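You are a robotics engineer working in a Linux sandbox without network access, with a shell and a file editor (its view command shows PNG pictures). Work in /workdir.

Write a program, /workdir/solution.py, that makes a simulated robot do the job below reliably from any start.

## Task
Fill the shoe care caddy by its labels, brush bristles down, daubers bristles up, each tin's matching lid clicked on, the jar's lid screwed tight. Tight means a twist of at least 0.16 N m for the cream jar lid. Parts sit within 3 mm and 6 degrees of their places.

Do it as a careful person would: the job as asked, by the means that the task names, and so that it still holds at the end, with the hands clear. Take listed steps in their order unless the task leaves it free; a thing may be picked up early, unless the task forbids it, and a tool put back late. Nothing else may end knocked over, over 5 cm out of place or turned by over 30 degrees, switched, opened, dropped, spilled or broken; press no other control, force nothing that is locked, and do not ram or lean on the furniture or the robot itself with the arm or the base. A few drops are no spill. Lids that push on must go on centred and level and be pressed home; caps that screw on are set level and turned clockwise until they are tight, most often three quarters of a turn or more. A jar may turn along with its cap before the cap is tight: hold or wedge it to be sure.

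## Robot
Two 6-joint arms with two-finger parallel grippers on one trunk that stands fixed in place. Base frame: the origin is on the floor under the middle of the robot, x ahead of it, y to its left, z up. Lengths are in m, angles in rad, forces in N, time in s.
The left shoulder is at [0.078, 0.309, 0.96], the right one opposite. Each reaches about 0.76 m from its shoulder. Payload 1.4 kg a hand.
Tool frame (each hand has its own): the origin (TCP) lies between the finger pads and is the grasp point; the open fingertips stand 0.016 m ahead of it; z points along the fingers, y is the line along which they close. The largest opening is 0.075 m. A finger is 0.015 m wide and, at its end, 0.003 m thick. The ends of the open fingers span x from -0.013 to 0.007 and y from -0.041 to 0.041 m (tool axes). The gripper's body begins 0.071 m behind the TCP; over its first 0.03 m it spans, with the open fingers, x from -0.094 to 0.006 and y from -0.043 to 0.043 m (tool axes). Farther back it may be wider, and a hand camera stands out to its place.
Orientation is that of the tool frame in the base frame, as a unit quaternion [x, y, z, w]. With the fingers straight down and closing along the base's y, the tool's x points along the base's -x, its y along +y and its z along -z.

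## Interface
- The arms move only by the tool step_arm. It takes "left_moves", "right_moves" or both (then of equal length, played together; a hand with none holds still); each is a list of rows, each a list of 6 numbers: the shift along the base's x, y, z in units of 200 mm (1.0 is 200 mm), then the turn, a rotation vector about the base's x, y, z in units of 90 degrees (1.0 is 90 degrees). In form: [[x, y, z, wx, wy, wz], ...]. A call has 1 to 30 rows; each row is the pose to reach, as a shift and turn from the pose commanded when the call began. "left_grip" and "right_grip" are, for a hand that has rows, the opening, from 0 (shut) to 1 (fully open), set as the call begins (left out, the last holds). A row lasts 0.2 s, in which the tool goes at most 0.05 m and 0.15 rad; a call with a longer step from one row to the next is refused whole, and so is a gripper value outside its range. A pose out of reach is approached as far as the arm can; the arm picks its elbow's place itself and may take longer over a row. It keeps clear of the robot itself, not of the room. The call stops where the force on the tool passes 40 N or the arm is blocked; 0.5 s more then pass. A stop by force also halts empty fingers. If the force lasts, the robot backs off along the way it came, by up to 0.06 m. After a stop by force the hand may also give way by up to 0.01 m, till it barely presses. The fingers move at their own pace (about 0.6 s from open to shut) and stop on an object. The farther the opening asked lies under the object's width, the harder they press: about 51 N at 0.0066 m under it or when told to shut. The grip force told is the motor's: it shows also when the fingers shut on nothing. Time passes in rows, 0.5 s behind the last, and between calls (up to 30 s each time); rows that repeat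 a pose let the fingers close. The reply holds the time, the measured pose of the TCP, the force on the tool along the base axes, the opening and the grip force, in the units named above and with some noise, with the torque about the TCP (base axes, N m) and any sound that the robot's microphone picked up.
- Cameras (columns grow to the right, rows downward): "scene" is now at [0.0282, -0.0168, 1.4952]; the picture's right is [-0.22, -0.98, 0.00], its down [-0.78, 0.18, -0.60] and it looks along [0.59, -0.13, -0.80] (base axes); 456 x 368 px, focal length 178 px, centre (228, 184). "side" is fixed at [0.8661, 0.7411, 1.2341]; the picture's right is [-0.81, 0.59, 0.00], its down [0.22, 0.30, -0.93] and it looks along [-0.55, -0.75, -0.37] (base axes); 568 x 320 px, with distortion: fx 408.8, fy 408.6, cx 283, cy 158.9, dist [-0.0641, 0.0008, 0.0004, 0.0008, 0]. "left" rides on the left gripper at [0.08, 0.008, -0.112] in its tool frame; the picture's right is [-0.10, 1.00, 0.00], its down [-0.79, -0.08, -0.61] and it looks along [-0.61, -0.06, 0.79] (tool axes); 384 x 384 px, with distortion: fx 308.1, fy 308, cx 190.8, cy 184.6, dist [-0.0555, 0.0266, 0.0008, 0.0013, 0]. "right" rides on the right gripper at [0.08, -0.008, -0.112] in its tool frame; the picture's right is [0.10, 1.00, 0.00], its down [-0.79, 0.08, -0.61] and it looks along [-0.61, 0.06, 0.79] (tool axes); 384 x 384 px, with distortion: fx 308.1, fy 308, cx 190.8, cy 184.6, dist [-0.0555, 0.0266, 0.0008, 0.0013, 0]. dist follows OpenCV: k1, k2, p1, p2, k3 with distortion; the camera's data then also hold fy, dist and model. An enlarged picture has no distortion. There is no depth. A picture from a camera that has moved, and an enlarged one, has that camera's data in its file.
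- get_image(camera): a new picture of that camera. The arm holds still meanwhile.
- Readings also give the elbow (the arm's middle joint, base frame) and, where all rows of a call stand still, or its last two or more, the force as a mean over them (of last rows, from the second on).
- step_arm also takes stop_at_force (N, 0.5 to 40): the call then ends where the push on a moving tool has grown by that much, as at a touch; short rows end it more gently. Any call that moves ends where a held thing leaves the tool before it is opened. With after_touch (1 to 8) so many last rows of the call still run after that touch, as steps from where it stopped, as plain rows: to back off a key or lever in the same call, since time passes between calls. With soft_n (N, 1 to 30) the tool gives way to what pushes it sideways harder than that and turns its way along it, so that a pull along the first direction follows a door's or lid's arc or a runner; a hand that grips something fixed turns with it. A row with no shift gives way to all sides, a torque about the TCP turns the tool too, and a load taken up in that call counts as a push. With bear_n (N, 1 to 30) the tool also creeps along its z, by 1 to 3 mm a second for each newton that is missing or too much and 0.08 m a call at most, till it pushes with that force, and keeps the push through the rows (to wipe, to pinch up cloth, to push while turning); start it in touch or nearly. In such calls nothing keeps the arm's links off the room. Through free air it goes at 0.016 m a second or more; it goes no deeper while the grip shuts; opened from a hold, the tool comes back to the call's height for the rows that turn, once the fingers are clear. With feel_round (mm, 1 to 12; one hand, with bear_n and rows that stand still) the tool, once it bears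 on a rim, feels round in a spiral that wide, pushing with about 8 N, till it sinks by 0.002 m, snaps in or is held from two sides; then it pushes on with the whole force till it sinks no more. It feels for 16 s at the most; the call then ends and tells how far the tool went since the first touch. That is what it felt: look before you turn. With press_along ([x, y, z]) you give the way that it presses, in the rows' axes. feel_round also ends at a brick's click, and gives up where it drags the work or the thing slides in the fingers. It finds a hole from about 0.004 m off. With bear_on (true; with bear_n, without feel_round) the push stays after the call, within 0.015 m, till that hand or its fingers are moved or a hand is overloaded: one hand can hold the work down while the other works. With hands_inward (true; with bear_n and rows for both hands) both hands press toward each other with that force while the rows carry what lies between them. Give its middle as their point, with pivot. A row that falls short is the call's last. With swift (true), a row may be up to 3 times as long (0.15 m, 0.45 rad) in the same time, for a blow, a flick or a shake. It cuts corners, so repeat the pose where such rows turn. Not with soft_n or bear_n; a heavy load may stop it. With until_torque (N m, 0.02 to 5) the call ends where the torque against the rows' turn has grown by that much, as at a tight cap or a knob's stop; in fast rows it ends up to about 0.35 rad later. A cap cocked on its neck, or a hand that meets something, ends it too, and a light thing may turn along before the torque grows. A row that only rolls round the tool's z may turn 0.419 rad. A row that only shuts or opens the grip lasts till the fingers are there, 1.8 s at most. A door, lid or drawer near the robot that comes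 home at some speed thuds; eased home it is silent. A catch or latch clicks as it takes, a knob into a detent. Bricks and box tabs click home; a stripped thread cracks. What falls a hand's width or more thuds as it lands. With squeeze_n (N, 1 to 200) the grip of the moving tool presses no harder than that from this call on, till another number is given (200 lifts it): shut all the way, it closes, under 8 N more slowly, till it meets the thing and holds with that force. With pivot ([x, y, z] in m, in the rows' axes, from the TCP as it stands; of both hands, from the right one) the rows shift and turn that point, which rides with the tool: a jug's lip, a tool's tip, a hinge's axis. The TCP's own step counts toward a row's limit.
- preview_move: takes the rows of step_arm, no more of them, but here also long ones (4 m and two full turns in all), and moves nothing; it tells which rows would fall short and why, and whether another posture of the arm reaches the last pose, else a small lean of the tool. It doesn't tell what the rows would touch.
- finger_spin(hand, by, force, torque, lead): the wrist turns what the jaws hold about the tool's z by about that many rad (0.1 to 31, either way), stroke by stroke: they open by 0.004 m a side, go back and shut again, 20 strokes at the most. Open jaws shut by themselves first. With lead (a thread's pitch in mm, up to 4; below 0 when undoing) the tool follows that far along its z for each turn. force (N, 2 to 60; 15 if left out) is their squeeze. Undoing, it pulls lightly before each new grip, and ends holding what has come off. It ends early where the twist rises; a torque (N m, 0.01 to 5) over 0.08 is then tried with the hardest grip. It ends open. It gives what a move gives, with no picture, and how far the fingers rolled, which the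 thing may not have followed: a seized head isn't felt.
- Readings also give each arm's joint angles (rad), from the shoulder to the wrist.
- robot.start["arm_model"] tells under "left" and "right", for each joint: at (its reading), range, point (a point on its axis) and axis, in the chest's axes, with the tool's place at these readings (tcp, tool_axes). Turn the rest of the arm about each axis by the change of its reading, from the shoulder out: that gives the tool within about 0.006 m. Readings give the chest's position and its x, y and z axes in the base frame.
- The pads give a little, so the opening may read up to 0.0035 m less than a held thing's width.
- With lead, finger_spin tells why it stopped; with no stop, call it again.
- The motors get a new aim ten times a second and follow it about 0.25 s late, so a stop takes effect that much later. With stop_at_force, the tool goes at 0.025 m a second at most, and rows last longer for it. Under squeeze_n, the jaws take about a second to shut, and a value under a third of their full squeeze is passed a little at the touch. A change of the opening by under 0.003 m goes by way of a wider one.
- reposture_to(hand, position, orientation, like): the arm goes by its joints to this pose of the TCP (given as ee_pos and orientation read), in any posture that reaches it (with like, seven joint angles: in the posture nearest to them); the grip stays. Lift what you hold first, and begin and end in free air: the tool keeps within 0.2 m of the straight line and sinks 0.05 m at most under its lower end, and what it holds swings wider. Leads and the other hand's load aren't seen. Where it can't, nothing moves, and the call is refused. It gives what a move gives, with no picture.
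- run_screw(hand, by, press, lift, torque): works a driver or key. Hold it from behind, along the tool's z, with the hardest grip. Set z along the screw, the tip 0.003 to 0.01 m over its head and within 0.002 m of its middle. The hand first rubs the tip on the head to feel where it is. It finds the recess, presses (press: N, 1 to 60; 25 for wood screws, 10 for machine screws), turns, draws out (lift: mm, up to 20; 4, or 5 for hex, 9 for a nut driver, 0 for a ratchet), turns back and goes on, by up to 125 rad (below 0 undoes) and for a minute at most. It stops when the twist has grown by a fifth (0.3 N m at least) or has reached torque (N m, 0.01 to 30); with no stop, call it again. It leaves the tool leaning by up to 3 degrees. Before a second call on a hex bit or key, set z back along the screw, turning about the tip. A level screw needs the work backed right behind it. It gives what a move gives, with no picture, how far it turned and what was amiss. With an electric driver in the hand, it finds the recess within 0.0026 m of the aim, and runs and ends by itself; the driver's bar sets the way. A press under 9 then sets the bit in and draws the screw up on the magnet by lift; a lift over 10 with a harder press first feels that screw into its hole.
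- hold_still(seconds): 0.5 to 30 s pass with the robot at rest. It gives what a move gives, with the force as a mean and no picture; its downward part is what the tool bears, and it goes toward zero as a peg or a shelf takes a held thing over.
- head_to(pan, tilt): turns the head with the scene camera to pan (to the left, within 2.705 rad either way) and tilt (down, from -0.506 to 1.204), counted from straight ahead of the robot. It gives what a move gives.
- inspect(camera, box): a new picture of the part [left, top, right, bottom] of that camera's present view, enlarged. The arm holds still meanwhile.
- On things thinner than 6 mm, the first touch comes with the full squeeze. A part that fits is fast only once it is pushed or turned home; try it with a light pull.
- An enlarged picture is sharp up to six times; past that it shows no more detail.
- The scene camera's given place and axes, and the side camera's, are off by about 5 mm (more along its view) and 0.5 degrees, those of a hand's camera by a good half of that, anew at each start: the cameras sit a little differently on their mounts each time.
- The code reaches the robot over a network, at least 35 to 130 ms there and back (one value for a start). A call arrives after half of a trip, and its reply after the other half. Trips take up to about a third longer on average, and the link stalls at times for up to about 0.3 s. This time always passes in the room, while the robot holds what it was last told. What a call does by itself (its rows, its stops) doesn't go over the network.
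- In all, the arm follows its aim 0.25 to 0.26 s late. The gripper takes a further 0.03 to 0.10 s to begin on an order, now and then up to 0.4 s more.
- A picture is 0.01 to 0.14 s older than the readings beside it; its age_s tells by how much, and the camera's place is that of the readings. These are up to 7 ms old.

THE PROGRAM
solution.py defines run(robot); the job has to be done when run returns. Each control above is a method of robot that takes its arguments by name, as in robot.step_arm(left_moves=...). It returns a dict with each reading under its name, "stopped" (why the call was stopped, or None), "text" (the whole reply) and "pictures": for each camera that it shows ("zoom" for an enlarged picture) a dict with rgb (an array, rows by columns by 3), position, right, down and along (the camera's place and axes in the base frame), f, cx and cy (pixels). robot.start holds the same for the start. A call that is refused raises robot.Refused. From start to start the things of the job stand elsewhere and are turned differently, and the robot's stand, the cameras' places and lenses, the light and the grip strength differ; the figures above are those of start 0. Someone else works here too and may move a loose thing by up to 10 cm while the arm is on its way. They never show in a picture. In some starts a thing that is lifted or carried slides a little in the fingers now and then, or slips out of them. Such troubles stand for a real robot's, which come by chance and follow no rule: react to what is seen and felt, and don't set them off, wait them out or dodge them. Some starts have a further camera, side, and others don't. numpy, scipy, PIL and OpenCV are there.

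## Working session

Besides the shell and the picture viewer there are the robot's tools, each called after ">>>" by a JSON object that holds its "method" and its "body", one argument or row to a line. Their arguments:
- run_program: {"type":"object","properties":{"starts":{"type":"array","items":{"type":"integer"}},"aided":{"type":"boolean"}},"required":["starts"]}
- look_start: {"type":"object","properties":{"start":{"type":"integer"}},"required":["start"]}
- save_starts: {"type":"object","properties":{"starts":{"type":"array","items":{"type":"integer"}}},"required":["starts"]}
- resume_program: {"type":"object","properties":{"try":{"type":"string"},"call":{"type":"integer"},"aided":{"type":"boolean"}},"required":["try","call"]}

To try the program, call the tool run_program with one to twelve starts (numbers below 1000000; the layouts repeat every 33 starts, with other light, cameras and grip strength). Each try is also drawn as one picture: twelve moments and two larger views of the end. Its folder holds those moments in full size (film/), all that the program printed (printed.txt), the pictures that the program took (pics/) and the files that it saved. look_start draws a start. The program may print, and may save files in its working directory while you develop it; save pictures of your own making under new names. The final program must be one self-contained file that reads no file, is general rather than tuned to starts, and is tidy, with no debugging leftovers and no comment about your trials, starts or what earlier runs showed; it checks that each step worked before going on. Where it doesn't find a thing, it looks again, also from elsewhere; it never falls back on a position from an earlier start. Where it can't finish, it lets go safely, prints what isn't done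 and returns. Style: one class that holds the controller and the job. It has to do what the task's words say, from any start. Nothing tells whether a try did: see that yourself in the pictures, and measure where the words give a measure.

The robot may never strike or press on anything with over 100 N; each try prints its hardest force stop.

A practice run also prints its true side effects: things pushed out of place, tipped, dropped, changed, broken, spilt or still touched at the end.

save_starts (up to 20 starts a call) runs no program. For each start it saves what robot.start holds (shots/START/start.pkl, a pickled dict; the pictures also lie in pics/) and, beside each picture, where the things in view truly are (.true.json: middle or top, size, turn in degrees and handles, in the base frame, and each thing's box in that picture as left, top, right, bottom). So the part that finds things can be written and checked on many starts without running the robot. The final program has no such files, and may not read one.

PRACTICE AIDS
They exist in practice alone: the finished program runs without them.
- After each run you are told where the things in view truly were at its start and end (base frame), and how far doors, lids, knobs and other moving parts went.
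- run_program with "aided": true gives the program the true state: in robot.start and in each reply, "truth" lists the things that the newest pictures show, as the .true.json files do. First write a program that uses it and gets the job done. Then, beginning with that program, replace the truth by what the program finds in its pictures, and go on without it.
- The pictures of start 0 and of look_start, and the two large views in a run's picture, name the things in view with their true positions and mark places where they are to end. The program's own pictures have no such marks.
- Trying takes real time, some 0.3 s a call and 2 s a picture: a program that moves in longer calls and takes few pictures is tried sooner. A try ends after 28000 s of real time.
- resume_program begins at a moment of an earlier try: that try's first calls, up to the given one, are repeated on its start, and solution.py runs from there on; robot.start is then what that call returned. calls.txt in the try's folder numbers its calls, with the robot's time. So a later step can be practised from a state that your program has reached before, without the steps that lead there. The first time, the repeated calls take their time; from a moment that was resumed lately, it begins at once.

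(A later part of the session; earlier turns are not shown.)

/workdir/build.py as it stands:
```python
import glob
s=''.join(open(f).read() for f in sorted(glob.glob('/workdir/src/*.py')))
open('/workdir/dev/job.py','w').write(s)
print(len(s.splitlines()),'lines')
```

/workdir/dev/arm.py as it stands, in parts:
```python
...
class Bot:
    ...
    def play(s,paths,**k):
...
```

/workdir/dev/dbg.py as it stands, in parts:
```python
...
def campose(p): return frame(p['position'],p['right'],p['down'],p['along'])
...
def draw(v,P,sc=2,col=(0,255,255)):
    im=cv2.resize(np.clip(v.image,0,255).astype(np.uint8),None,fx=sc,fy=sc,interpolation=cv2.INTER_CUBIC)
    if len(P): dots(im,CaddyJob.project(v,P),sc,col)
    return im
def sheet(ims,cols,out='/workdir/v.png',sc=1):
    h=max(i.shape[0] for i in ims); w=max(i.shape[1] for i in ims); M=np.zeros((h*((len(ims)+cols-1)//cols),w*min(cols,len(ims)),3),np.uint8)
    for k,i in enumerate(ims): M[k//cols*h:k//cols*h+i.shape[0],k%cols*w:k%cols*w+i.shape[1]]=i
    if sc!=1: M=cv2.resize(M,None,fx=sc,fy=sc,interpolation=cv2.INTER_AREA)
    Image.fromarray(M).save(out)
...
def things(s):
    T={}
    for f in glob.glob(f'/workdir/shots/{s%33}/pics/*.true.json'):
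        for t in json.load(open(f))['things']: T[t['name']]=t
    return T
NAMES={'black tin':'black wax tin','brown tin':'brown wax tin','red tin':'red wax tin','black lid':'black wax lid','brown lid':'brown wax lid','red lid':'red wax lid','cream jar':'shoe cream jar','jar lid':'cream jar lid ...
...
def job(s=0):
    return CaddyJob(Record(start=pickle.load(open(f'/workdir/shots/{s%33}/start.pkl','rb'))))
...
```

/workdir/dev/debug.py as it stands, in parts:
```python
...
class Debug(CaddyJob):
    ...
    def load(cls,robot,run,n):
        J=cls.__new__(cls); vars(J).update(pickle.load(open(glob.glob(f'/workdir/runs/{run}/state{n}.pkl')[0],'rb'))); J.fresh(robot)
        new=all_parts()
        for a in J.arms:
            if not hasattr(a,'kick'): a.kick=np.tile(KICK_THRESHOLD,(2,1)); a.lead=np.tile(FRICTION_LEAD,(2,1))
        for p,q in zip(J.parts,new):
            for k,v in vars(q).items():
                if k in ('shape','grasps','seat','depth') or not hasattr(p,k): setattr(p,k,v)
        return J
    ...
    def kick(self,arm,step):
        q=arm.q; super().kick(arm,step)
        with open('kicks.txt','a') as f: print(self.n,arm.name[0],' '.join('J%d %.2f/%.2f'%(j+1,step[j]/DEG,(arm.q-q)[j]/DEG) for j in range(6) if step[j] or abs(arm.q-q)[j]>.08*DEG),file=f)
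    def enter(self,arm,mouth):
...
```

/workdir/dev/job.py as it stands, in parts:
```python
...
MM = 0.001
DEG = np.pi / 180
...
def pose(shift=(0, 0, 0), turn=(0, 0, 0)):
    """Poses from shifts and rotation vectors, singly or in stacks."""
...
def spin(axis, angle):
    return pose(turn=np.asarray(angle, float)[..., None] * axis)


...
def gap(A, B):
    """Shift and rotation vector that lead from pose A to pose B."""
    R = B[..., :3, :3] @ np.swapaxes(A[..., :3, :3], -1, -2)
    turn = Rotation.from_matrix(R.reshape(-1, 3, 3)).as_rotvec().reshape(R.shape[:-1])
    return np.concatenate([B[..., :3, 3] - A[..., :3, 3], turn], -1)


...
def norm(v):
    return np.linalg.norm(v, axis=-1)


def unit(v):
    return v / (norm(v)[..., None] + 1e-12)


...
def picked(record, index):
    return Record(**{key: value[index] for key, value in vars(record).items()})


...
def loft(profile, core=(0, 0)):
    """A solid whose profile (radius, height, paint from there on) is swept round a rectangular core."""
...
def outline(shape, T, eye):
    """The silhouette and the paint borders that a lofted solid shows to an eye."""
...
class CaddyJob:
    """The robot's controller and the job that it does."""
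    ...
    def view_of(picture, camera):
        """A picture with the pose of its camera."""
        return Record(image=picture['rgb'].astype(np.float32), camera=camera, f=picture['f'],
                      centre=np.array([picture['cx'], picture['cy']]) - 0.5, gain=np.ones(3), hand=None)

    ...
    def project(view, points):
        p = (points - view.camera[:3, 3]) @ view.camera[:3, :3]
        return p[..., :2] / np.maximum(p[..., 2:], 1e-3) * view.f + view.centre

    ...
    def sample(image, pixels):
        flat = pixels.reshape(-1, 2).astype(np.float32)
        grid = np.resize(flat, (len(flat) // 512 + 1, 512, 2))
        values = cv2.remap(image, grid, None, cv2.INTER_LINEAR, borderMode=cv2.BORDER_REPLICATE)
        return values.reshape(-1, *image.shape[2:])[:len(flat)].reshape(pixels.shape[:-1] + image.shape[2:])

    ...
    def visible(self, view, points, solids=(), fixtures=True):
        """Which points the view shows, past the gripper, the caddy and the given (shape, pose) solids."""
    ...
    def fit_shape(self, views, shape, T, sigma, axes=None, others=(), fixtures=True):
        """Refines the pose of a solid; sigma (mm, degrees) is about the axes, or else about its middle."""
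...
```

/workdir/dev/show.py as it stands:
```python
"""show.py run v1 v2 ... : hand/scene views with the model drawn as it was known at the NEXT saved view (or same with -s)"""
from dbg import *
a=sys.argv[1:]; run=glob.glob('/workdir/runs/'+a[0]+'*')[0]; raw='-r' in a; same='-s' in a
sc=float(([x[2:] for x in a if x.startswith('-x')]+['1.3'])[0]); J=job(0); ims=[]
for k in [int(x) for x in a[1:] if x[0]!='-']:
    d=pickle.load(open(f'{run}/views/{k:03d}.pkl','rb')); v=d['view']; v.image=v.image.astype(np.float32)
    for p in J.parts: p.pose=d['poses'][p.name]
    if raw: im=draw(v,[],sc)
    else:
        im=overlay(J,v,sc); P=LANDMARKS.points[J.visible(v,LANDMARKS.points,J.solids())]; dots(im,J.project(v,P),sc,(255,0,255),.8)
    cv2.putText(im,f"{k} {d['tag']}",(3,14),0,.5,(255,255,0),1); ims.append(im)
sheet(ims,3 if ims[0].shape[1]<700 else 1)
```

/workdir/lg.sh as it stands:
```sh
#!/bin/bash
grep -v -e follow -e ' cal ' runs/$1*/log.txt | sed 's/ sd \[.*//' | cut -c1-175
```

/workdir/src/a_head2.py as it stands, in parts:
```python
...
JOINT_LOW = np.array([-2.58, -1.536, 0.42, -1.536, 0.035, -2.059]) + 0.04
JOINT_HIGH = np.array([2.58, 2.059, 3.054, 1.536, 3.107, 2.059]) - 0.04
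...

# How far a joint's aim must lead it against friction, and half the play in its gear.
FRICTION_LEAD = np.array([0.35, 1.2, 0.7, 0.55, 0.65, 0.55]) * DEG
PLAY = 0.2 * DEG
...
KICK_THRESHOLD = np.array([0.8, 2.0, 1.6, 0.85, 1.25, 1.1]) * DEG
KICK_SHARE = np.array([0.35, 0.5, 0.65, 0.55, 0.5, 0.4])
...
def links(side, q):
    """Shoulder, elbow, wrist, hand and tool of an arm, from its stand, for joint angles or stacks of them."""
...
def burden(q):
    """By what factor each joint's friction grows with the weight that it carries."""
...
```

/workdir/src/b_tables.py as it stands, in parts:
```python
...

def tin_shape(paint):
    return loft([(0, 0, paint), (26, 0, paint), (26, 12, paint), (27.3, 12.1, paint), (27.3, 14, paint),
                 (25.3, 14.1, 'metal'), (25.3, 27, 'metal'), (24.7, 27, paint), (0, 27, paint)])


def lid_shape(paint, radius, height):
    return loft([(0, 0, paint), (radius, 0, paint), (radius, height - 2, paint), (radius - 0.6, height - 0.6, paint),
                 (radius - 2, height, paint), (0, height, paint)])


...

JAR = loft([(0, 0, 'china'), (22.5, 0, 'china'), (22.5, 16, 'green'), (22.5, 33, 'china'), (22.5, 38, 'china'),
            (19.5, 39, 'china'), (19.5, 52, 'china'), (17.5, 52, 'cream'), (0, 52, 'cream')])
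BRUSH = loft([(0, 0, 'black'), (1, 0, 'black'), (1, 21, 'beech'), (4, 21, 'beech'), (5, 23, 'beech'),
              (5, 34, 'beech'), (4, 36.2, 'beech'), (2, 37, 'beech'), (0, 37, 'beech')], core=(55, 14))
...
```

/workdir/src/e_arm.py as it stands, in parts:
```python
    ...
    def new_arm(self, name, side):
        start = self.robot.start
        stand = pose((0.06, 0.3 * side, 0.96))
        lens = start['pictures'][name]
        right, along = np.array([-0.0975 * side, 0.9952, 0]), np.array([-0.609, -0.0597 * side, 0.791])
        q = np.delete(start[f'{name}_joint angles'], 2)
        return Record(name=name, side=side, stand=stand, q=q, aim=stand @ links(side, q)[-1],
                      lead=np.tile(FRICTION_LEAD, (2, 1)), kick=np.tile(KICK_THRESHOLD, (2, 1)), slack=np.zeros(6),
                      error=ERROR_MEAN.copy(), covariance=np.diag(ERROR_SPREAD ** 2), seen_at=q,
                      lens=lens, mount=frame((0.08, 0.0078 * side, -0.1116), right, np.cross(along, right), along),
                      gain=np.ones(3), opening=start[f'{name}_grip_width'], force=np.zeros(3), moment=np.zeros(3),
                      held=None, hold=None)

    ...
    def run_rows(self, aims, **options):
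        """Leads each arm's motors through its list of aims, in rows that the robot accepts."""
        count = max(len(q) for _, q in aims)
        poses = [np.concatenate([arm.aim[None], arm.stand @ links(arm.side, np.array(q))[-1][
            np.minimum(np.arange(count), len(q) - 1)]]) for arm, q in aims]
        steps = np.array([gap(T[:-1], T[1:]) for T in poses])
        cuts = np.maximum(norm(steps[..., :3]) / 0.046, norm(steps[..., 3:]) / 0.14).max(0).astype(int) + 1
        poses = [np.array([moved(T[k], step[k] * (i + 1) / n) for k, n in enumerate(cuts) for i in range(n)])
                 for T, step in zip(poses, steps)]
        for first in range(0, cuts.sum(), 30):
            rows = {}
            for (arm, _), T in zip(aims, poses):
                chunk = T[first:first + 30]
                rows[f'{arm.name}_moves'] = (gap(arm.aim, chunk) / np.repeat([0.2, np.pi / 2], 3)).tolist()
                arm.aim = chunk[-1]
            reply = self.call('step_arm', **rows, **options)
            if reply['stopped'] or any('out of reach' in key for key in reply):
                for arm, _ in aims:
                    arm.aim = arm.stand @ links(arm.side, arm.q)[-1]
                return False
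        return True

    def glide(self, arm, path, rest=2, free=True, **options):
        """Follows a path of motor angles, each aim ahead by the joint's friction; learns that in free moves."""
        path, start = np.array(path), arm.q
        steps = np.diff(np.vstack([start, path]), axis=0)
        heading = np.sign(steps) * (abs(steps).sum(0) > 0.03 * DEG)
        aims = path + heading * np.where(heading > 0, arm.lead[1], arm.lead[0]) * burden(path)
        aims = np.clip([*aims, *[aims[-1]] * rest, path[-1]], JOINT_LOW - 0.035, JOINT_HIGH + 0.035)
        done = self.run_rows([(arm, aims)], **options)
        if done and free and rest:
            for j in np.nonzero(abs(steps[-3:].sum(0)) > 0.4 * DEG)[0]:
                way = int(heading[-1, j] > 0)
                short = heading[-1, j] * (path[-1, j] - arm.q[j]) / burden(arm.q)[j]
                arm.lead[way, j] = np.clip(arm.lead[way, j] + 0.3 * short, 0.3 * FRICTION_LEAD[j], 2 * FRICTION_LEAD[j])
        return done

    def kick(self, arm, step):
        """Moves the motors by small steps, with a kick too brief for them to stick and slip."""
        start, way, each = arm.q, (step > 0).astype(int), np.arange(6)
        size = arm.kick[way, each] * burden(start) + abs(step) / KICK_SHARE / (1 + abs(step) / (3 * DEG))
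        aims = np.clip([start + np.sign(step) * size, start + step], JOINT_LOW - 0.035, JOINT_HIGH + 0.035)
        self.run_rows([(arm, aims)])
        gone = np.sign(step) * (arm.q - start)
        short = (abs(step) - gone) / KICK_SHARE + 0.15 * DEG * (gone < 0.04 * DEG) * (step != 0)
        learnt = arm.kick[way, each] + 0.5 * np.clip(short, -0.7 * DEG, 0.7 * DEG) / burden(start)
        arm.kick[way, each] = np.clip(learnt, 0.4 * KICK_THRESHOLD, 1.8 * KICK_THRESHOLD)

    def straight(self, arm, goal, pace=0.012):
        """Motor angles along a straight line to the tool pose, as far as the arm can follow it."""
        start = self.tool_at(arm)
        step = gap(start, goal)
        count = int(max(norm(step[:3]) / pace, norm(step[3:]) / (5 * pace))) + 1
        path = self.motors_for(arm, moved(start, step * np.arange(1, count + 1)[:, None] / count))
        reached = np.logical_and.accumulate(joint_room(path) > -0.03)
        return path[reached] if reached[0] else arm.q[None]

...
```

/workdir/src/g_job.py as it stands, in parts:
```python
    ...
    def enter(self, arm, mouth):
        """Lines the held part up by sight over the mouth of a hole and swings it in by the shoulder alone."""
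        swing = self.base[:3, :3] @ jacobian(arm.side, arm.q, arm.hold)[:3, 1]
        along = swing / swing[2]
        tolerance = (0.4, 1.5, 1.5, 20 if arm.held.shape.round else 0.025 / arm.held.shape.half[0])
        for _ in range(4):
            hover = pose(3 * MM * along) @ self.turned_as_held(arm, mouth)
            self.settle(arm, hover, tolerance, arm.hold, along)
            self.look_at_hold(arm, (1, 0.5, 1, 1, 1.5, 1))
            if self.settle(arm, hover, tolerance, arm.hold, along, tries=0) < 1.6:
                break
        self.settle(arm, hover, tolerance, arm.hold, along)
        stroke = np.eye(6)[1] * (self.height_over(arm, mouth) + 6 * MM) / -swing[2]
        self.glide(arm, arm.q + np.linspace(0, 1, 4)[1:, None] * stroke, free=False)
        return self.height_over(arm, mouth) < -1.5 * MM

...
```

```bash
cd /workdir; ./lg.sh 019
```

```text
 104  184.9 PLAN suede block rH0.4@0 0.1s
 108  195.9  judged suede block merit 0.26 sup 0.13 n 72 [-4.9 -2.2 0.4 | -0.4 0.9 1.7] (-134.9 -394.2 0.4 t1.0)
 108  195.9 pick False
 109  195.9 reseed suede block (-96.0 -360.0 0.0 t0.0)
 109  195.9 PLAN suede block rH0.4@0 0.1s
 111  198.2  judged suede block merit 1.63 sup 0.76 n 72 [1.0 -0.6 -2.9 | -0.2 -0.3 0.0] (-95.0 -360.6 -2.9 t0.3)
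 113  201.3  settle 0.9 in 1 miss [-0.9 0.6 -0.4 | 0.4 0.3 -0.1]
 114  203.3  grip 0.0 -> 25.2 50.5
 115  204.7 pick True
 118  212.9  hold suede block sup 0.56 n 50 change [0.5 -0.4 -2.5 | 0.9 -3.1 0.2] (64.1 -22.3 43.9 t3.1) true [ 64. -23.  61.] t1 y-90.0 est-true [-0.  -0.2 -0.1]
 122  217.6  settle 0.5 in 4 miss [0.1 -0.1 0.1 | 0.3 0.0 0.7]
 123  217.6  hold suede block sup 0.55 n 52 change [0.4 0.5 -0.3 | -0.9 0.2 -0.3] (65.0 -20.5 30.5 t1.0) true [ 65. -20.  47.] t3 y-89.0 est-true [ 0.3 -0.5  0.5]
 123  217.6  settle 0.7 in 0 miss [-0.0 0.0 0.5 | 0.1 1.0 1.0]
 124  219.6  enter True [-1.0 -0.3 -4.3 | -0.2 1.8 1.0] F [-1.4 -0.2  0.1]
 125  221.6  lower stopped 0.6 above (63.7 -21.4 10.6 t0.3) F [0.6 0.1 3.8] [0.14 0.04 0.04]
 125  221.6 put True
 127  224.0  grip 34.2 -> 34.1 0.0
 129  226.2  judged suede block merit 1.29 sup 0.62 n 48 [0.7 -0.3 -0.6 | -0.2 -1.4 0.0] (64.6 -22.0 10.6 t1.5)
 129  226.2 true [ 64. -22.  27.] t0 y-90.0 est-true [0.1 0.2 0.6]
 129  226.2 CHECKPOINT 129 suede block
 129  226.2 PLAN red tin rH0.3@20 0.1s
 132  232.5  judged red tin merit 1.02 sup 0.48 n 182 [2.3 2.9 -3.8 | -0.2 0.3 -0.0] (43.3 271.9 -3.3 t0.4)
 133  233.6  settle 0.4 in 1 miss [0.2 -1.1 1.3 | 1.0 -0.7 -0.1]
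 137  238.4  settle 0.3 in 3 miss [-0.1 0.1 0.4 | 0.5 0.1 0.0]
 138  240.3  grip 0.0 -> 53.7 50.1
 139  241.7 pick True
 143  251.3  hold red tin sup 0.46 n 176 change [0.4 0.3 -1.2 | 0.1 0.0 -0.0] (-39.8 -38.5 35.7 t0.3) true [-42. -40.  51.] t0 y60.0 est-true [ 2.2  1.5 -1.8]
 146  255.1  settle 0.7 in 3 miss [-0.6 -0.4 -1.0 | 0.1 0.3 -0.8]
 147  255.1  hold red tin sup 0.45 n 175 change [0.1 -0.0 -0.6 | 0.0 -0.2 -0.0] (-35.8 -36.9 23.5 t0.2) true [-38. -38.  39.] t0 y59.0 est-true [ 2.2  1.1 -2. ]
 147  255.1  settle 1.7 in 0 miss [-0.8 -0.5 -0.5 | 0.2 -0.0 -0.8]
 148  256.2  settle 0.4 in 1 miss [-0.1 -0.2 -0.4 | 0.3 -0.1 -0.2]
 149  256.2  hold red tin sup 0.45 n 175 change [0.0 -0.0 -0.1 | 0.1 0.0 -0.0] (-35.0 -36.5 23.6 t0.3) true [-37. -37.  39.] t0 y59.0 est-true [ 2.   0.5 -1.9]
 149  256.2  settle 0.4 in 0 miss [-0.1 -0.2 -0.4 | 0.2 -0.2 -0.2]
 150  258.2  enter True [0.6 0.0 -2.9 | 0.0 0.4 -1.2] F [-1.3  0.1  0.7]
 151  260.1  lower stopped -0.3 above (-34.8 -36.4 9.7 t0.1) F [-0.6 -0.1  6.6] [-0.22  0.03 -0.05]
 151  260.1 put True
 153  262.4  grip 62.7 -> 62.6 0.0
 155  264.6  judged red tin merit 1.08 sup 0.49 n 154 [-1.1 -0.7 -2.8 | -0.5 1.5 0.0] (-35.4 -36.5 7.5 t1.4)
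 155  264.6 true [-37. -37.  24.] t0 y59.0 est-true [ 2.   0.6 -3. ]
 155  264.6 CHECKPOINT 155 red tin
 155  264.6 PLAN brown tin lH0.2@10 0.1s
 159  277.9  judged brown tin merit 0.99 sup 0.54 n 184 [-2.9 4.7 -4.3 | 0.2 0.4 -0.1] (-23.9 424.6 -7.1 t17.8)
 160  279.0  settle 0.7 in 1 miss [-0.1 2.0 0.6 | 0.1 -0.0 0.2]
 163  282.8  settle 0.6 in 2 miss [-0.5 0.3 -0.8 | 0.0 0.4 -0.0]
 164  284.8  grip 0.0 -> 52.9 50.0
 165  286.2 pick True
 169  296.4  hold brown tin sup 0.48 n 173 change [-2.5 0.6 0.2 | -0.7 -1.2 0.1] (-39.9 36.7 30.1 t0.8) true [-41.  38.  46.] t0 y-95.0 est-true [ 0.9 -1.4 -2.4]
 179  307.9  settle 2.4 in 10 miss [-0.3 0.5 -3.6 | -0.0 -0.3 -1.3]
 180  307.9  hold brown tin sup 0.44 n 173 change [0.2 -0.1 -0.1 | 0.2 0.3 -0.0] (-34.6 37.6 21.5 t0.1) true [-35.  39.  37.] t0 y-96.0 est-true [ 0.4 -1.4 -2. ]
 180  307.9  settle 4.4 in 0 miss [1.2 1.3 -2.5 | -0.0 -0.0 -1.2]
 182  310.4  settle 0.9 in 2 miss [-0.1 0.2 -1.4 | 0.1 -0.1 0.3]
 183  310.4  hold brown tin sup 0.46 n 174 change [0.4 -0.2 -0.4 | 0.4 0.3 -0.1] (-37.5 37.7 22.6 t0.7) true [-38.  39.  38.] t0 y-96.0 est-true [ 0.6 -1.4 -1.9]
 183  310.4  settle 4.2 in 0 miss [-1.5 1.5 -1.4 | 0.4 0.6 0.4]
 185  312.9  settle 0.5 in 2 miss [-0.2 0.3 -0.4 | 0.0 0.2 -0.6]
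 186  312.9  hold brown tin sup 0.45 n 173 change [-0.6 0.2 0.5 | -0.5 -0.6 0.1] (-35.3 35.8 23.5 t0.7) true [-36.  38.  39.] t1 y-96.0 est-true [ 0.6 -2.1 -2. ]
 186  312.9  settle 2.2 in 0 miss [0.6 -0.3 -0.5 | -0.2 -0.6 -0.7]
 187  314.1  settle 0.5 in 1 miss [-0.0 -0.0 0.5 | -0.2 -0.5 0.7]
 188  314.1  hold brown tin sup 0.45 n 173 change [-0.0 -0.1 0.1 | 0.2 0.0 -0.0] (-36.4 36.0 24.5 t0.4) true [-37.  38.  40.] t1 y-96.0 est-true [ 0.6 -2.  -2. ]
 188  314.1  settle 1.1 in 0 miss [-0.3 -0.2 0.5 | -0.3 -0.3 0.7]
 189  315.4  settle 0.4 in 1 miss [-0.0 0.1 0.2 | -0.2 -0.4 0.2]
 190  317.2  enter True [0.3 0.0 -2.9 | 0.1 -0.2 -1.6] F [-1.8  2.3  0.5]
 191  319.0  lower stopped -2.0 above (-35.6 36.1 8.0 t0.4) F [-0.2 -0.7  2.3] [0.05 0.07 0.02]
 191  319.0 put True
 193  321.3  grip 61.9 -> 62.0 0.0
 195  323.5  judged brown tin merit 0.98 sup 0.48 n 154 [-0.7 0.7 -0.4 | 1.1 0.9 0.0] (-36.3 36.7 7.9 t1.0)
 195  323.5 true [-36.  38.  24.] t0 y-96.0 est-true [-0.2 -1.5 -2.6]
 195  323.5 CHECKPOINT 195 brown tin
 195  323.5 PLAN cream jar lH0.4@40 0.2s
 199  332.9  judged cream jar merit 1.29 sup 0.58 n 211 [0.8 0.1 0.3 | 0.2 -0.4 -0.0] (63.8 383.1 0.3 t0.4)
 203  338.0  settle 0.3 in 3 miss [-0.2 0.3 -0.1 | -0.1 0.2 -0.1]
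 204  340.0  grip 0.0 -> 44.0 50.2
 205  341.4 pick True
 209  351.1  hold cream jar sup 0.43 n 190 change [0.6 0.2 -0.7 | -0.1 0.7 0.1] (-38.1 -103.7 24.6 t2.5) true [ -38. -104.   50.] t2 y-105.0 est-true [ 0.3 -0.7  0.6]
 219  362.3  settle 3.1 in 10 miss [0.4 -1.5 4.6 | -1.5 -0.5 0.1]
 220  362.3  hold cream jar sup 0.40 n 190 change [0.1 0.1 -0.2 | -0.2 -0.0 0.1] (-35.6 -113.3 29.3 t1.8) true [ -36. -113.   55.] t2 y-105.0 est-true [0.1 0.4 0.3]
 220  362.3  settle 3.5 in 0 miss [0.5 -1.6 5.3 | -1.6 -0.7 0.0]
 230  373.2  settle 1.7 in 10 miss [-0.4 0.9 -2.6 | -1.0 -1.0 -0.8]
 231  373.2  hold cream jar sup 0.43 n 190 change [-0.3 -0.1 0.4 | 0.1 -0.1 -0.1] (-36.1 -110.9 20.8 t1.4) true [ -36. -110.   47.] t2 y-106.0 est-true [-0.5 -0.4 -0.2]
 231  373.2  settle 2.1 in 0 miss [0.0 0.7 -3.1 | -1.1 -0.9 -0.8]
 241  383.9  settle 6.8 in 10 miss [-0.8 2.9 -1.1 | -1.4 -1.1 -0.0]
 242  383.9  hold cream jar sup 0.42 n 190 change [0.5 0.1 -0.5 | -0.1 0.2 0.1] (-37.4 -108.3 23.5 t1.6) true [ -38. -108.   49.] t2 y-106.0 est-true [0.1 0.2 0.4]
 242  383.9  settle 8.7 in 0 miss [-1.2 3.4 -0.6 | -1.1 -1.1 -0.0]
 252  394.8  settle 2.3 in 10 miss [-0.5 1.4 -3.5 | -1.9 -1.2 0.2]
 253  394.8  hold cream jar sup 0.41 n 164 change [-0.1 -0.0 0.1 | 0.0 -0.1 -0.0] (-36.8 -110.3 20.0 t2.2) true [ -37. -110.   46.] t3 y-105.0 est-true [-0.3  0.5  0. ]
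 253  394.8  settle 2.6 in 0 miss [-0.6 1.3 -3.9 | -1.9 -1.2 0.2]
 263  405.5  settle 1.3 in 10 miss [-0.1 0.5 -0.7 | -2.2 -1.4 0.1]
 264  407.4  enter True [-0.3 0.8 -5.6 | -1.7 -1.2 -0.6] F [-1.1  0.5 -0.3]
 265  409.3  lower stopped -0.2 above (-36.0 -111.3 9.8 t0.4) F [-3.   6.5  1.3] [ 0.04 -0.07  0.03]
 265  409.3 put True
 267  411.6  grip 53.0 -> 52.9 0.1
 269  414.0  judged cream jar merit 1.20 sup 0.51 n 176 [0.5 -1.3 -0.6 | -0.1 -0.2 0.0] (-35.6 -112.5 9.7 t0.7)
 269  414.0 true [ -36. -112.   36.] t0 y-105.0 est-true [ 0.1 -0.3 -0.3]
 269  414.0 CHECKPOINT 269 cream jar
 278  437.8 photo red tin 44
 282  443.1 photo red tin 46
 287  452.3 photo red tin 48
 291  457.9 photo red tin 50
 295  464.1 photo red tin 52
 300  471.4 photo cream jar 54
 304  476.8 photo cream jar 56
 309  486.2 photo cream jar 58
 313  491.8 photo cream jar 60
 317  497.9 photo cream jar 62
 322  505.2 photo suede block 64
 326  511.9 photo suede block 66
 330  517.3 photo suede block 68
 335  526.5 photo suede block 70
 339  530.6 photo suede block 72
 344  537.4 photo brush 74
 348  544.6 photo brush 76
 352  550.0 photo brush 78
 356  557.8 photo brush 80
 360  562.0 photo brush 82
```

```bash
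cd /workdir; awk '$1>=170 && $1<=252' runs/019*/kicks.txt | cut -c1-120; python dev/show.py 019 44 46 48 50 52 54 56 58 60 62 -x1.3 -r; python - <<'E'
from PIL import Image
im=Image.open('/workdir/v.png'); print(im.size)
E
```

```text
173 l J2 0.11/0.59 J4 0.75/0.84 J6 -0.67/-0.70
174 l J2 -0.62/-0.92 J3 0.00/0.13 J4 -0.38/-0.89 J6 0.55/0.47
175 l J1 0.00/0.12 J2 0.34/0.83 J4 0.65/1.10
176 l J2 -0.61/-0.60 J3 0.00/0.15 J4 -0.72/-0.99 J6 -0.73/-0.49
177 l J2 -0.12/-0.32 J3 0.00/0.91 J4 0.38/-0.02 J6 -0.40/-0.45
178 l J2 -0.25/-0.21 J3 0.00/0.68 J4 -0.52/-0.80
179 l J2 -0.40/-0.00 J4 -0.23/-0.38
182 l J2 -0.23/-0.05 J4 0.16/0.10 J6 0.25/0.21
184 l J2 -0.19/-0.20 J3 0.00/0.22 J4 -0.40/-0.47 J6 -0.70/-0.58
185 l J2 -0.10/-0.25 J3 0.00/0.38 J4 -0.08/-0.32 J6 -0.06/-0.13
187 l J1 0.00/-0.09 J2 -0.06/-0.17 J3 0.00/0.09 J4 0.23/0.17 J6 0.52/0.77
189 l J2 0.11/0.03 J4 -0.06/-0.01 J6 -0.53/-0.61
201 l J2 0.73/0.13 J4 -0.47/0.05 J5 -0.33/-0.34
202 l J2 0.61/0.43 J4 -0.59/-0.55 J5 0.29/0.44
203 l J2 0.18/0.20 J5 -0.46/-0.39
211 l J1 0.00/-0.11 J2 -0.21/-0.06 J3 0.00/0.23 J4 -0.56/-0.31 J6 0.12/0.09
212 l J2 -0.25/-0.50 J3 0.00/1.06 J4 -0.45/-0.85 J6 0.21/0.21
213 l J2 -0.19/-0.22 J3 0.00/0.55 J4 -0.56/-0.56
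214 l J2 -0.20/-0.28 J3 0.00/0.55 J4 -0.50/-0.42 J6 0.10/0.04
215 l J2 -0.15/-0.13 J3 0.00/0.42 J4 -0.59/-0.47
216 l J2 -0.19/-0.02 J4 -0.51/0.01 J6 0.10/0.01
217 l J2 -0.17/-0.04 J3 0.00/0.26 J4 -0.52/-0.46
218 l J2 -0.24/-0.01 J4 -0.30/-0.08
219 l J2 -0.24/-0.71 J3 0.00/0.09 J4 -0.25/-0.39
221 l J2 0.47/0.96 J4 0.16/0.09 J6 -0.23/-0.27
222 l J1 0.00/-0.09 J2 -0.43/-0.06 J6 0.22/0.25
223 l J2 -0.40/-0.91 J4 -0.05/-0.03 J6 0.15/0.35
224 l J2 0.48/0.82 J3 0.00/0.10 J4 0.11/0.01 J6 -0.35/-0.46
225 l J1 0.00/0.10 J2 -0.34/-0.06 J4 -0.12/0.01 J5 -0.21/-0.20
226 l J1 0.00/0.10 J2 -0.29/-1.08 J3 0.00/0.59 J4 -0.15/-0.41 J5 0.00/0.13 J6 -0.11/-0.10
227 l J1 0.00/0.08 J2 0.53/0.86 J3 0.00/0.24 J4 -0.22/-0.52 J5 0.00/0.08 J6 -0.24/-0.12
228 l J2 -0.41/-0.09 J3 0.00/0.12 J4 0.00/-0.11 J5 0.00/-0.13 J6 -0.59/-0.68
229 l J2 -0.37/-0.22 J3 0.00/0.17 J4 0.00/-0.14 J6 0.14/0.13
230 l J2 -0.23/-0.01 J4 0.00/0.10
232 l J2 -0.29/-0.52 J3 0.00/0.34 J4 0.08/0.38 J6 0.33/0.46
233 l J2 0.10/0.05 J4 -0.65/-0.17 J6 -0.29/-0.37
234 l J4 -0.48/-0.11 J6 0.25/0.30
235 l J4 -0.35/-0.01 J6 0.05/0.01
236 l J4 -0.33/-0.10 J6 -0.08/-0.05
237 l J4 -0.22/-0.03 J6 -0.10/-0.06
238 l J3 0.00/0.11 J4 -0.23/-0.01
239 l J3 0.00/0.25 J4 -0.33/-0.18 J6 -0.14/-0.00
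240 l J2 -0.12/-1.05 J3 0.00/0.77 J4 -0.40/-1.21 J5 0.00/-0.08 J6 -0.11/-0.34
241 l J2 0.57/0.29 J3 0.00/0.58 J4 0.18/0.28
243 l J2 0.20/0.26 J4 -1.00/-0.70 J6 0.40/0.38
244 l J1 0.00/0.08 J2 -0.09/-0.08 J3 0.00/0.13 J4 -0.30/-0.30 J6 0.11/0.08
245 l J4 -0.13/-0.00 J6 -0.22/-0.07
246 l J2 -0.10/-0.20 J4 -0.13/-0.13 J6 -0.12/-0.10
247 l J2 0.08/0.07 J3 0.00/0.36 J5 0.00/-0.11
248 l J2 -0.12/-0.07 J3 0.00/0.12 J4 -0.44/-0.38 J5 0.00/0.13 J6 -0.14/-0.07
249 l J1 0.00/-0.08 J2 -0.11/-0.02 J3 0.00/0.08 J4 -0.16/-0.07 J5 0.00/-0.12 J6 0.10/0.13
250 l J2 -0.12/-0.43 J3 0.00/0.22 J4 -0.17/-0.19
251 l J2 0.23/0.55 J4 -0.18/-0.37 J6 -0.12/-0.15
252 l J2 -0.33/-0.06 J4 0.20/0.35 J6 0.21/0.10
(1497, 1996)
```

```bash
cd /workdir; python - <<'E'
s=open('src/e_arm.py').read()
s=s.replace("kick=np.tile(KICK_THRESHOLD, (2, 1)), slack=np.zeros(6),","kick=np.tile(KICK_THRESHOLD, (2, 1)), sag=SAG.copy(),\n                      slack=np.zeros(6),")
s=s.replace("""        aims = np.clip([*aims, *[aims[-1]] * rest, path[-1]], JOINT_LOW - 0.035, JOINT_HIGH + 0.035)
        done = self.run_rows([(arm, aims)], **options)
""","""        done = self.run_rows([(arm, [*aims, *[aims[-1]] * rest, path[-1]])], **options)
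""")
old=s[s.index("        aims = np.clip([start + np.sign(step) * size"):s.index("    def straight(self")]
s=s.replace(old,'''        self.run_rows([(arm, [start + np.sign(step) * size, start + step])])
        gone = arm.q - start
        short = np.clip((abs(step) - np.sign(step) * gone) / KICK_SHARE, -0.7 * DEG, 0.7 * DEG)
        short += 0.1 * DEG * (abs(gone) < 0.04 * DEG) * (step != 0)
        arm.kick[way, each] = np.clip(arm.kick[way, each] + 0.3 * short / burden(start), 0.5 * KICK_THRESHOLD,
                                      1.6 * KICK_THRESHOLD)
        slipped = gone * (step == 0) * (abs(gone) > 0.12 * DEG)
        arm.sag = np.clip(arm.sag + 0.8 * slipped - 0.12 * np.sign(step) * short, -FRICTION_LEAD, 1.5 * FRICTION_LEAD)

''')
s=s.replace("""        poses = [np.concatenate([arm.aim[None], arm.stand @ links(arm.side, np.array(q))[-1][
            np.minimum(np.arange(count), len(q) - 1)]]) for arm, q in aims]
""","""        poses = []
        for arm, q in aims:
            q = np.clip(np.array(q) - arm.sag, JOINT_LOW - 0.035, JOINT_HIGH + 0.035)
            poses.append([arm.aim, *arm.stand @ links(arm.side, q[np.minimum(np.arange(count), len(q) - 1)])[-1]])
        poses = np.array(poses)
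""").replace("steps = np.array([gap(T[:-1], T[1:]) for T in poses])","steps = gap(poses[:, :-1], poses[:, 1:])")
open('src/e_arm.py','w').write(s)
s=open('src/a_head2.py').read()
s=s.replace("""# How far a joint's aim must lead it against friction, and half the play in its gear.
""","""# How far a joint sags from its aim, how far the aim must lead it against friction, and half its gear's play.
SAG = np.array([0, 0.2, 0.2, 0.05, 0, 0]) * DEG
""")
open('src/a_head2.py','w').write(s)
s=open('src/g_job.py').read()
s=s.replace("tolerance = (0.4, 1.5, 1.5, 20","tolerance = (0.45, 2.8, 1.5, 20").replace("pose(3 * MM * along)","pose(4.5 * MM * along)")
open('src/g_job.py','w').write(s)
s=open('dev/debug.py').read()
s=s.replace("            if not hasattr(a,'kick')","            if not hasattr(a,'sag'): a.sag=SAG.copy()\n            if not hasattr(a,'kick')")
s=s.replace("or abs(arm.q-q)[j]>.08*DEG),file=f)","or abs(arm.q-q)[j]>.08*DEG),'sag',arm.sag[1:4]/DEG,file=f)")
open('dev/debug.py','w').write(s)
E
python build.py; python dev/show.py 019 44 46 48 52 54 56 58 62 68 -x1.35
```

```text
1330 lines
```

View /workdir/v.png

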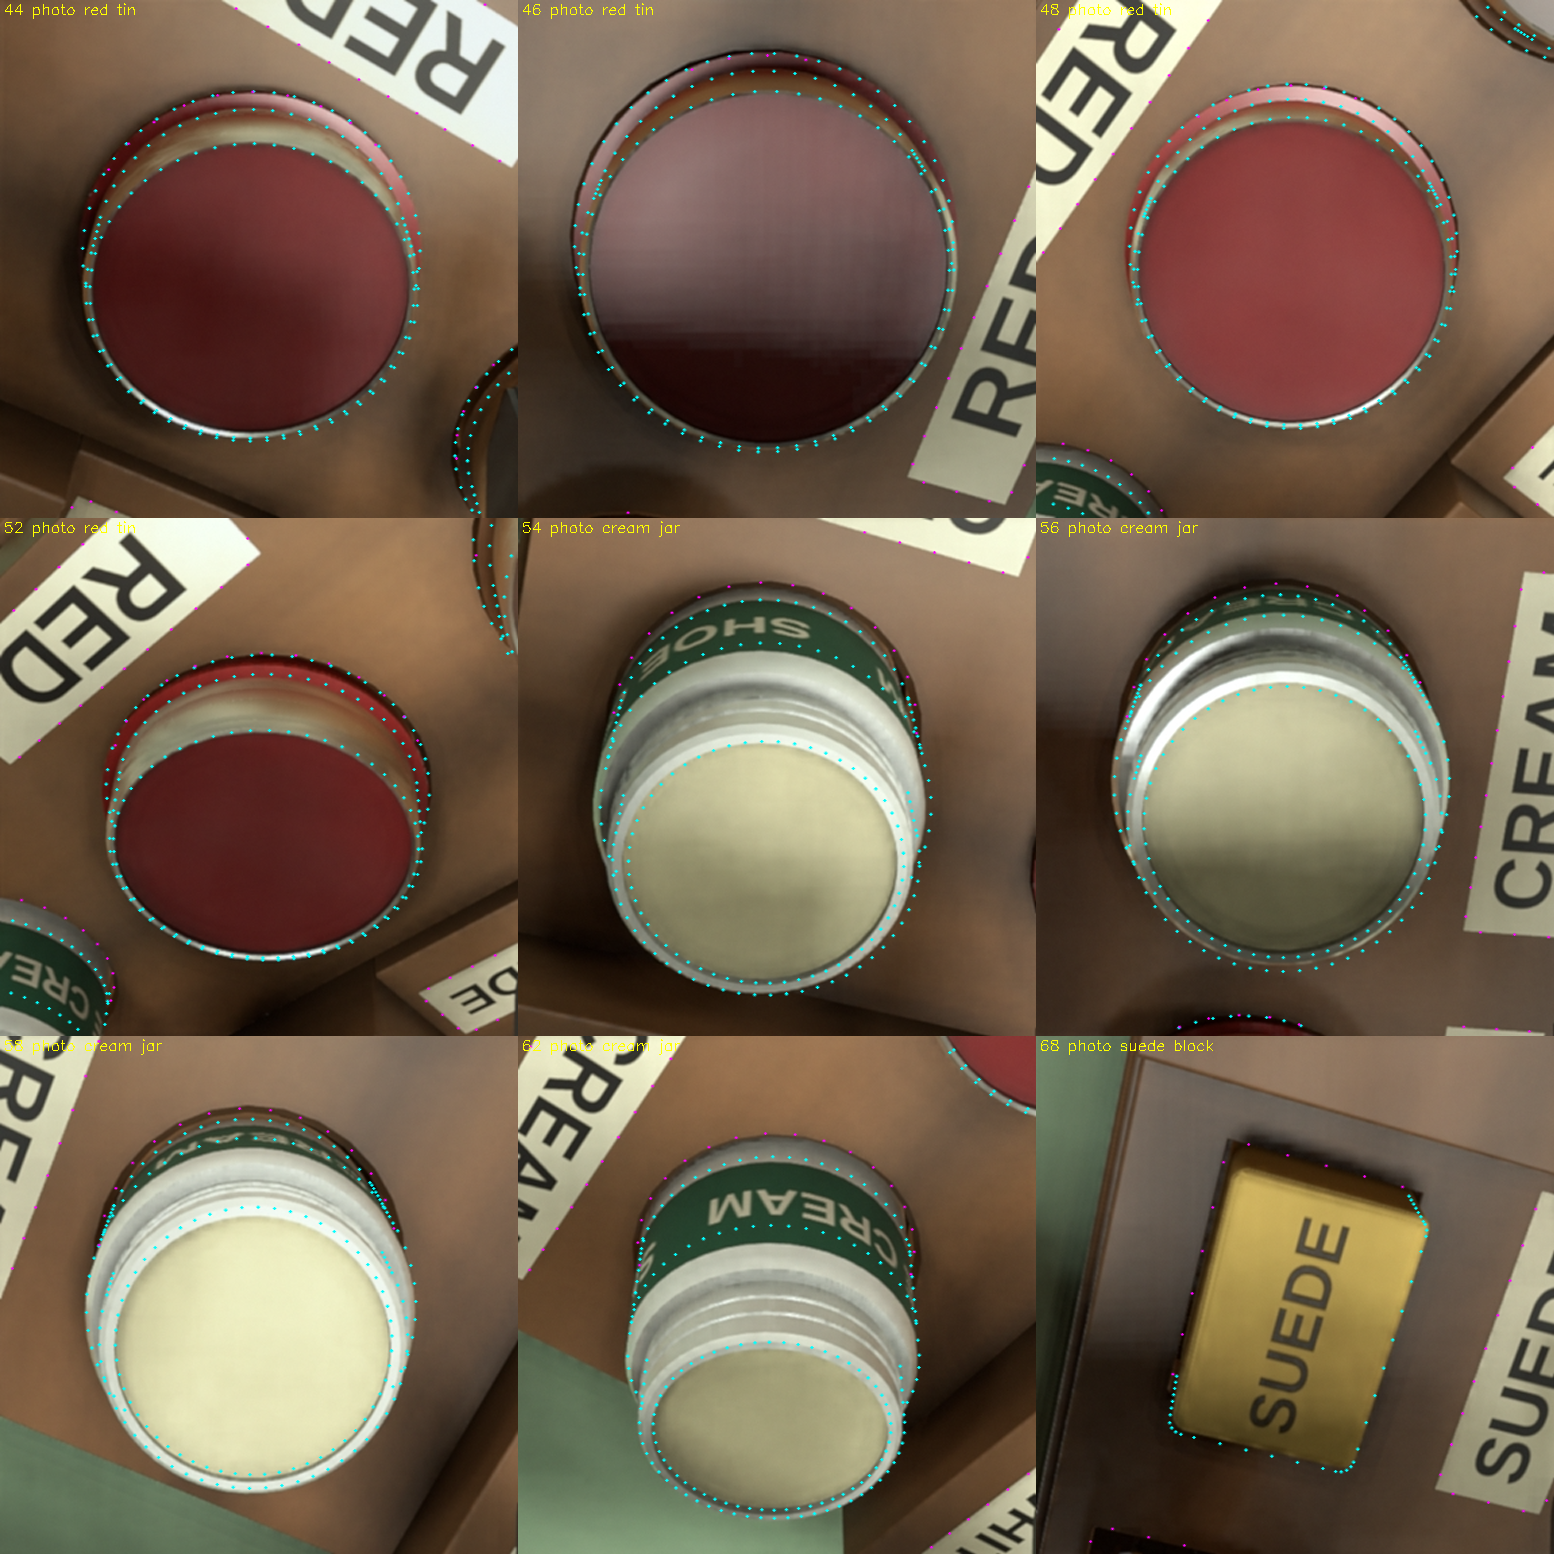

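```bash
cd /workdir; cat > dev/rings.py <<'E'
from dbg import *
from scipy.optimize import minimize
def load(run,ks):
    V=[]
    for k in ks:
        v=pickle.load(open(glob.glob(f'/workdir/runs/{run}*/views/{k:03d}.pkl')[0],'rb'))['view']; v.image=v.image.astype(np.float32); V.append(v)
    return V
def strength(v,c,r,z,arc):
    """r,z arrays (mm) -> mean contrast across the ring"""
    e=v.camera[:3,3]-c; a=np.arctan2(e[1],e[0])+arc
    P=c+np.stack(np.broadcast_arrays(r[...,None]*np.cos(a),r[...,None]*np.sin(a),z[...,None]+0*a),-1)*MM
    u=CaddyJob.project(v,P); t=unit(CaddyJob.project(v,P+1e-4*np.stack([-np.sin(a),np.cos(a),0*a],-1))-u); n=t[...,::-1]*[1,-1]
    A,B=CaddyJob.sample(v.image,u+n*.8),CaddyJob.sample(v.image,u-n*.8)
    s=norm(A-B)/(norm(A+B)/2+60); return (s/(s+.15)).mean(-1)
NEAR=np.linspace(-70,70,25)*DEG; FAR=NEAR+np.pi; ALL=np.linspace(0,2*np.pi,48,endpoint=False)
def ringfit(V,c,r,z,arc=ALL,free=True):
    f=lambda x:-sum(strength(v,c+(np.r_[x[2:],0]*MM if free else 0),np.array(x[0]),np.array(x[1]),arc) for v in V)
    x0=np.r_[r,z,0,0] if free else np.r_[r,z]
    best=min((minimize(f,x0+d,method='Nelder-Mead',options=dict(initial_simplex=x0+d+np.vstack([0*x0,np.eye(len(x0))*.25]),xatol=.01)) for d in np.random.default_rng(0).normal(size=(6,len(x0)))*.3),key=lambda o:o.fun)
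    return best.x,-best.fun/len(V)
def chart(V,c,rr,zz,sc=16):
    R,Zz=np.meshgrid(np.arange(*rr,1/sc),np.arange(zz[1],zz[0],-1/sc)); R=R[::2,::2]; Zz=Zz[::2,::2]
    n=np.mean([strength(v,c,R,Zz,NEAR) for v in V],0); f=np.mean([strength(v,c,R,Zz,FAR) for v in V],0)
    im=cv2.resize(np.clip(np.stack([n,n*.5+f*.5,f],-1)*420,0,255).astype(np.uint8),None,fx=2,fy=2,interpolation=cv2.INTER_CUBIC)
    for r in range(int(rr[0])+1,int(rr[1]),2): cv2.putText(im,str(r),(int((r-rr[0])*sc)-1,14),0,.35,(255,255,255)); im[16:24,int((r-rr[0])*sc)]=255
    for z in range(int(zz[0])+1,int(zz[1]),2): cv2.putText(im,str(z),(8,int((zz[1]-z)*sc)+4),0,.35,(255,255,255)); im[int((zz[1]-z)*sc),:7]=255
    return im
E
cd dev; python - <<'E'
from rings import *
V=load('019',range(44,53,2)); c=np.array([-36.8,-37,10])*MM; x,s=ringfit(V,c,24.3,27); print(x,s); c=c+np.r_[x[2:],0]*MM; print(c/MM)
a=chart(V,c,(20,32),(6,32),30)
V=load('019',range(54,63,2)); c=np.array([-36.2,-112,10])*MM; x,s=ringfit(V,c,17.5,52); print(x,s); c=c+np.r_[x[2:],0]*MM; print(c/MM)
b=chart(V,c,(13,27),(8,56),22)
sheet([a,b],2)
E
```

```text
[24.11 26.8   0.01 -0.4 ] 0.6130744934082031
[-36.79 -37.4   10.  ]
[17.46 52.51 -0.07  0.22] 0.5528265476226807
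[ -36.27 -111.78   10.  ]
```

View /workdir/v.png

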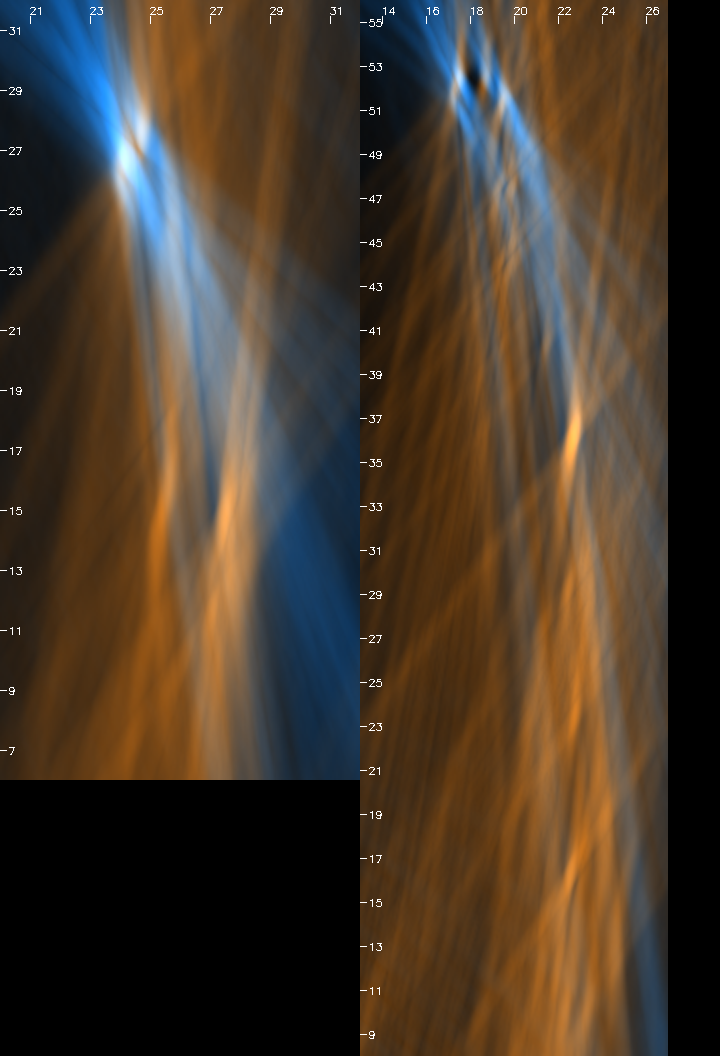

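```bash
cd /workdir; python - <<'E'
s=open('src/b_tables.py').read()
old=s[s.index("def tin_shape"):s.index("def lid_shape")]
s=s.replace(old,'''def tin_shape(paint):
    return loft([(0, 0, paint), (25.4, 0, paint), (26, 0.6, paint), (26, 12.6, paint), (27.4, 13.2, paint),
                 (27.4, 14.5, paint), (25.2, 15.1, 'metal'), (25.2, 26, 'metal'), (24.8, 26.9, 'metal'),
                 (24.15, 26.7, paint), (0, 26.7, paint)])


''')
old=s[s.index("JAR = loft"):s.index("BRUSH = loft")]
s=s.replace(old,'''JAR = loft([(0, 0, 'china'), (21, 0, 'china'), (22.5, 1.5, 'china'), (22.5, 15.9, 'green'), (22.5, 35.6, 'china'),
            (22.5, 38.8, 'china'), (21.6, 40.2, 'china'), (19.6, 40.8, 'china'), (19.6, 51.2, 'china'),
            (19, 52, 'china'), (17.45, 52, 'cream'), (0, 52, 'cream')])
''')
open('src/b_tables.py','w').write(s)
E
python build.py; cat > dev/t1.py <<'E'
from dbg import *
a=pickle.load(open('/workdir/runs/008_start4/objs.pkl','rb')); b=pickle.load(open('/workdir/runs/009_start26/objs.pkl','rb'))
J=job(0); ims=[]; SH={NAMES[p.name]:p.shape for p in J.parts}; E=[(4,e) for e in a[-7:]]+[(26,e) for e in b]
for k in map(int,sys.argv[1:]):
    s,e=E[k]; t=things(s)[e['tag']]; sh=SH[e['tag']]; v=J.view_of(e['pic'],campose(e['pic']))
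    px=v.image.reshape(-1,3); g=px[(px[:,1]>px[:,0]*1.03)&(px[:,1]>px[:,2]*1.1)&(px[:,1]>90)&(px[:,1]<px[:,0]*1.3)]; v.gain=np.array([137,158,125])/np.median(g,0)
    T=pose(t['centre'])@spin(Y,-t['tilt']*DEG)@spin(Z,t['yaw']*DEG)@pose([0,0,-sh.height/2])
    f=max((J.fit_shape([v],sh,T,[9,9,6,3,3,3],fixtures=False) for k in range(6)),key=lambda f:f.support)
    f=J.fit_shape([v],sh,f.pose,[1,1,2,1,1,1],fixtures=False)
    print(e['tag'],'%.2f'%f.support,f.count)
    O=outline(sh,f.pose,v.camera[:3,3]); O=picked(O,J.visible(v,O.points,[(sh,f.pose)],False)); im=draw(v,O.points,3)
    u=J.project(v,O.points)*3; c=(u.min(0)+u.max(0))/2; x0,y0=np.clip(c-390,0,1152-780).astype(int); ims.append(im[y0:y0+780,x0:x0+780])
sheet(ims,2)
E
cd dev; python t1.py 8 10 2 13
```

```text
1332 lines
brown wax tin 0.49 184
shoe cream jar 0.72 198
black wax lid 0.66 66
black dauber 0.33 131
```

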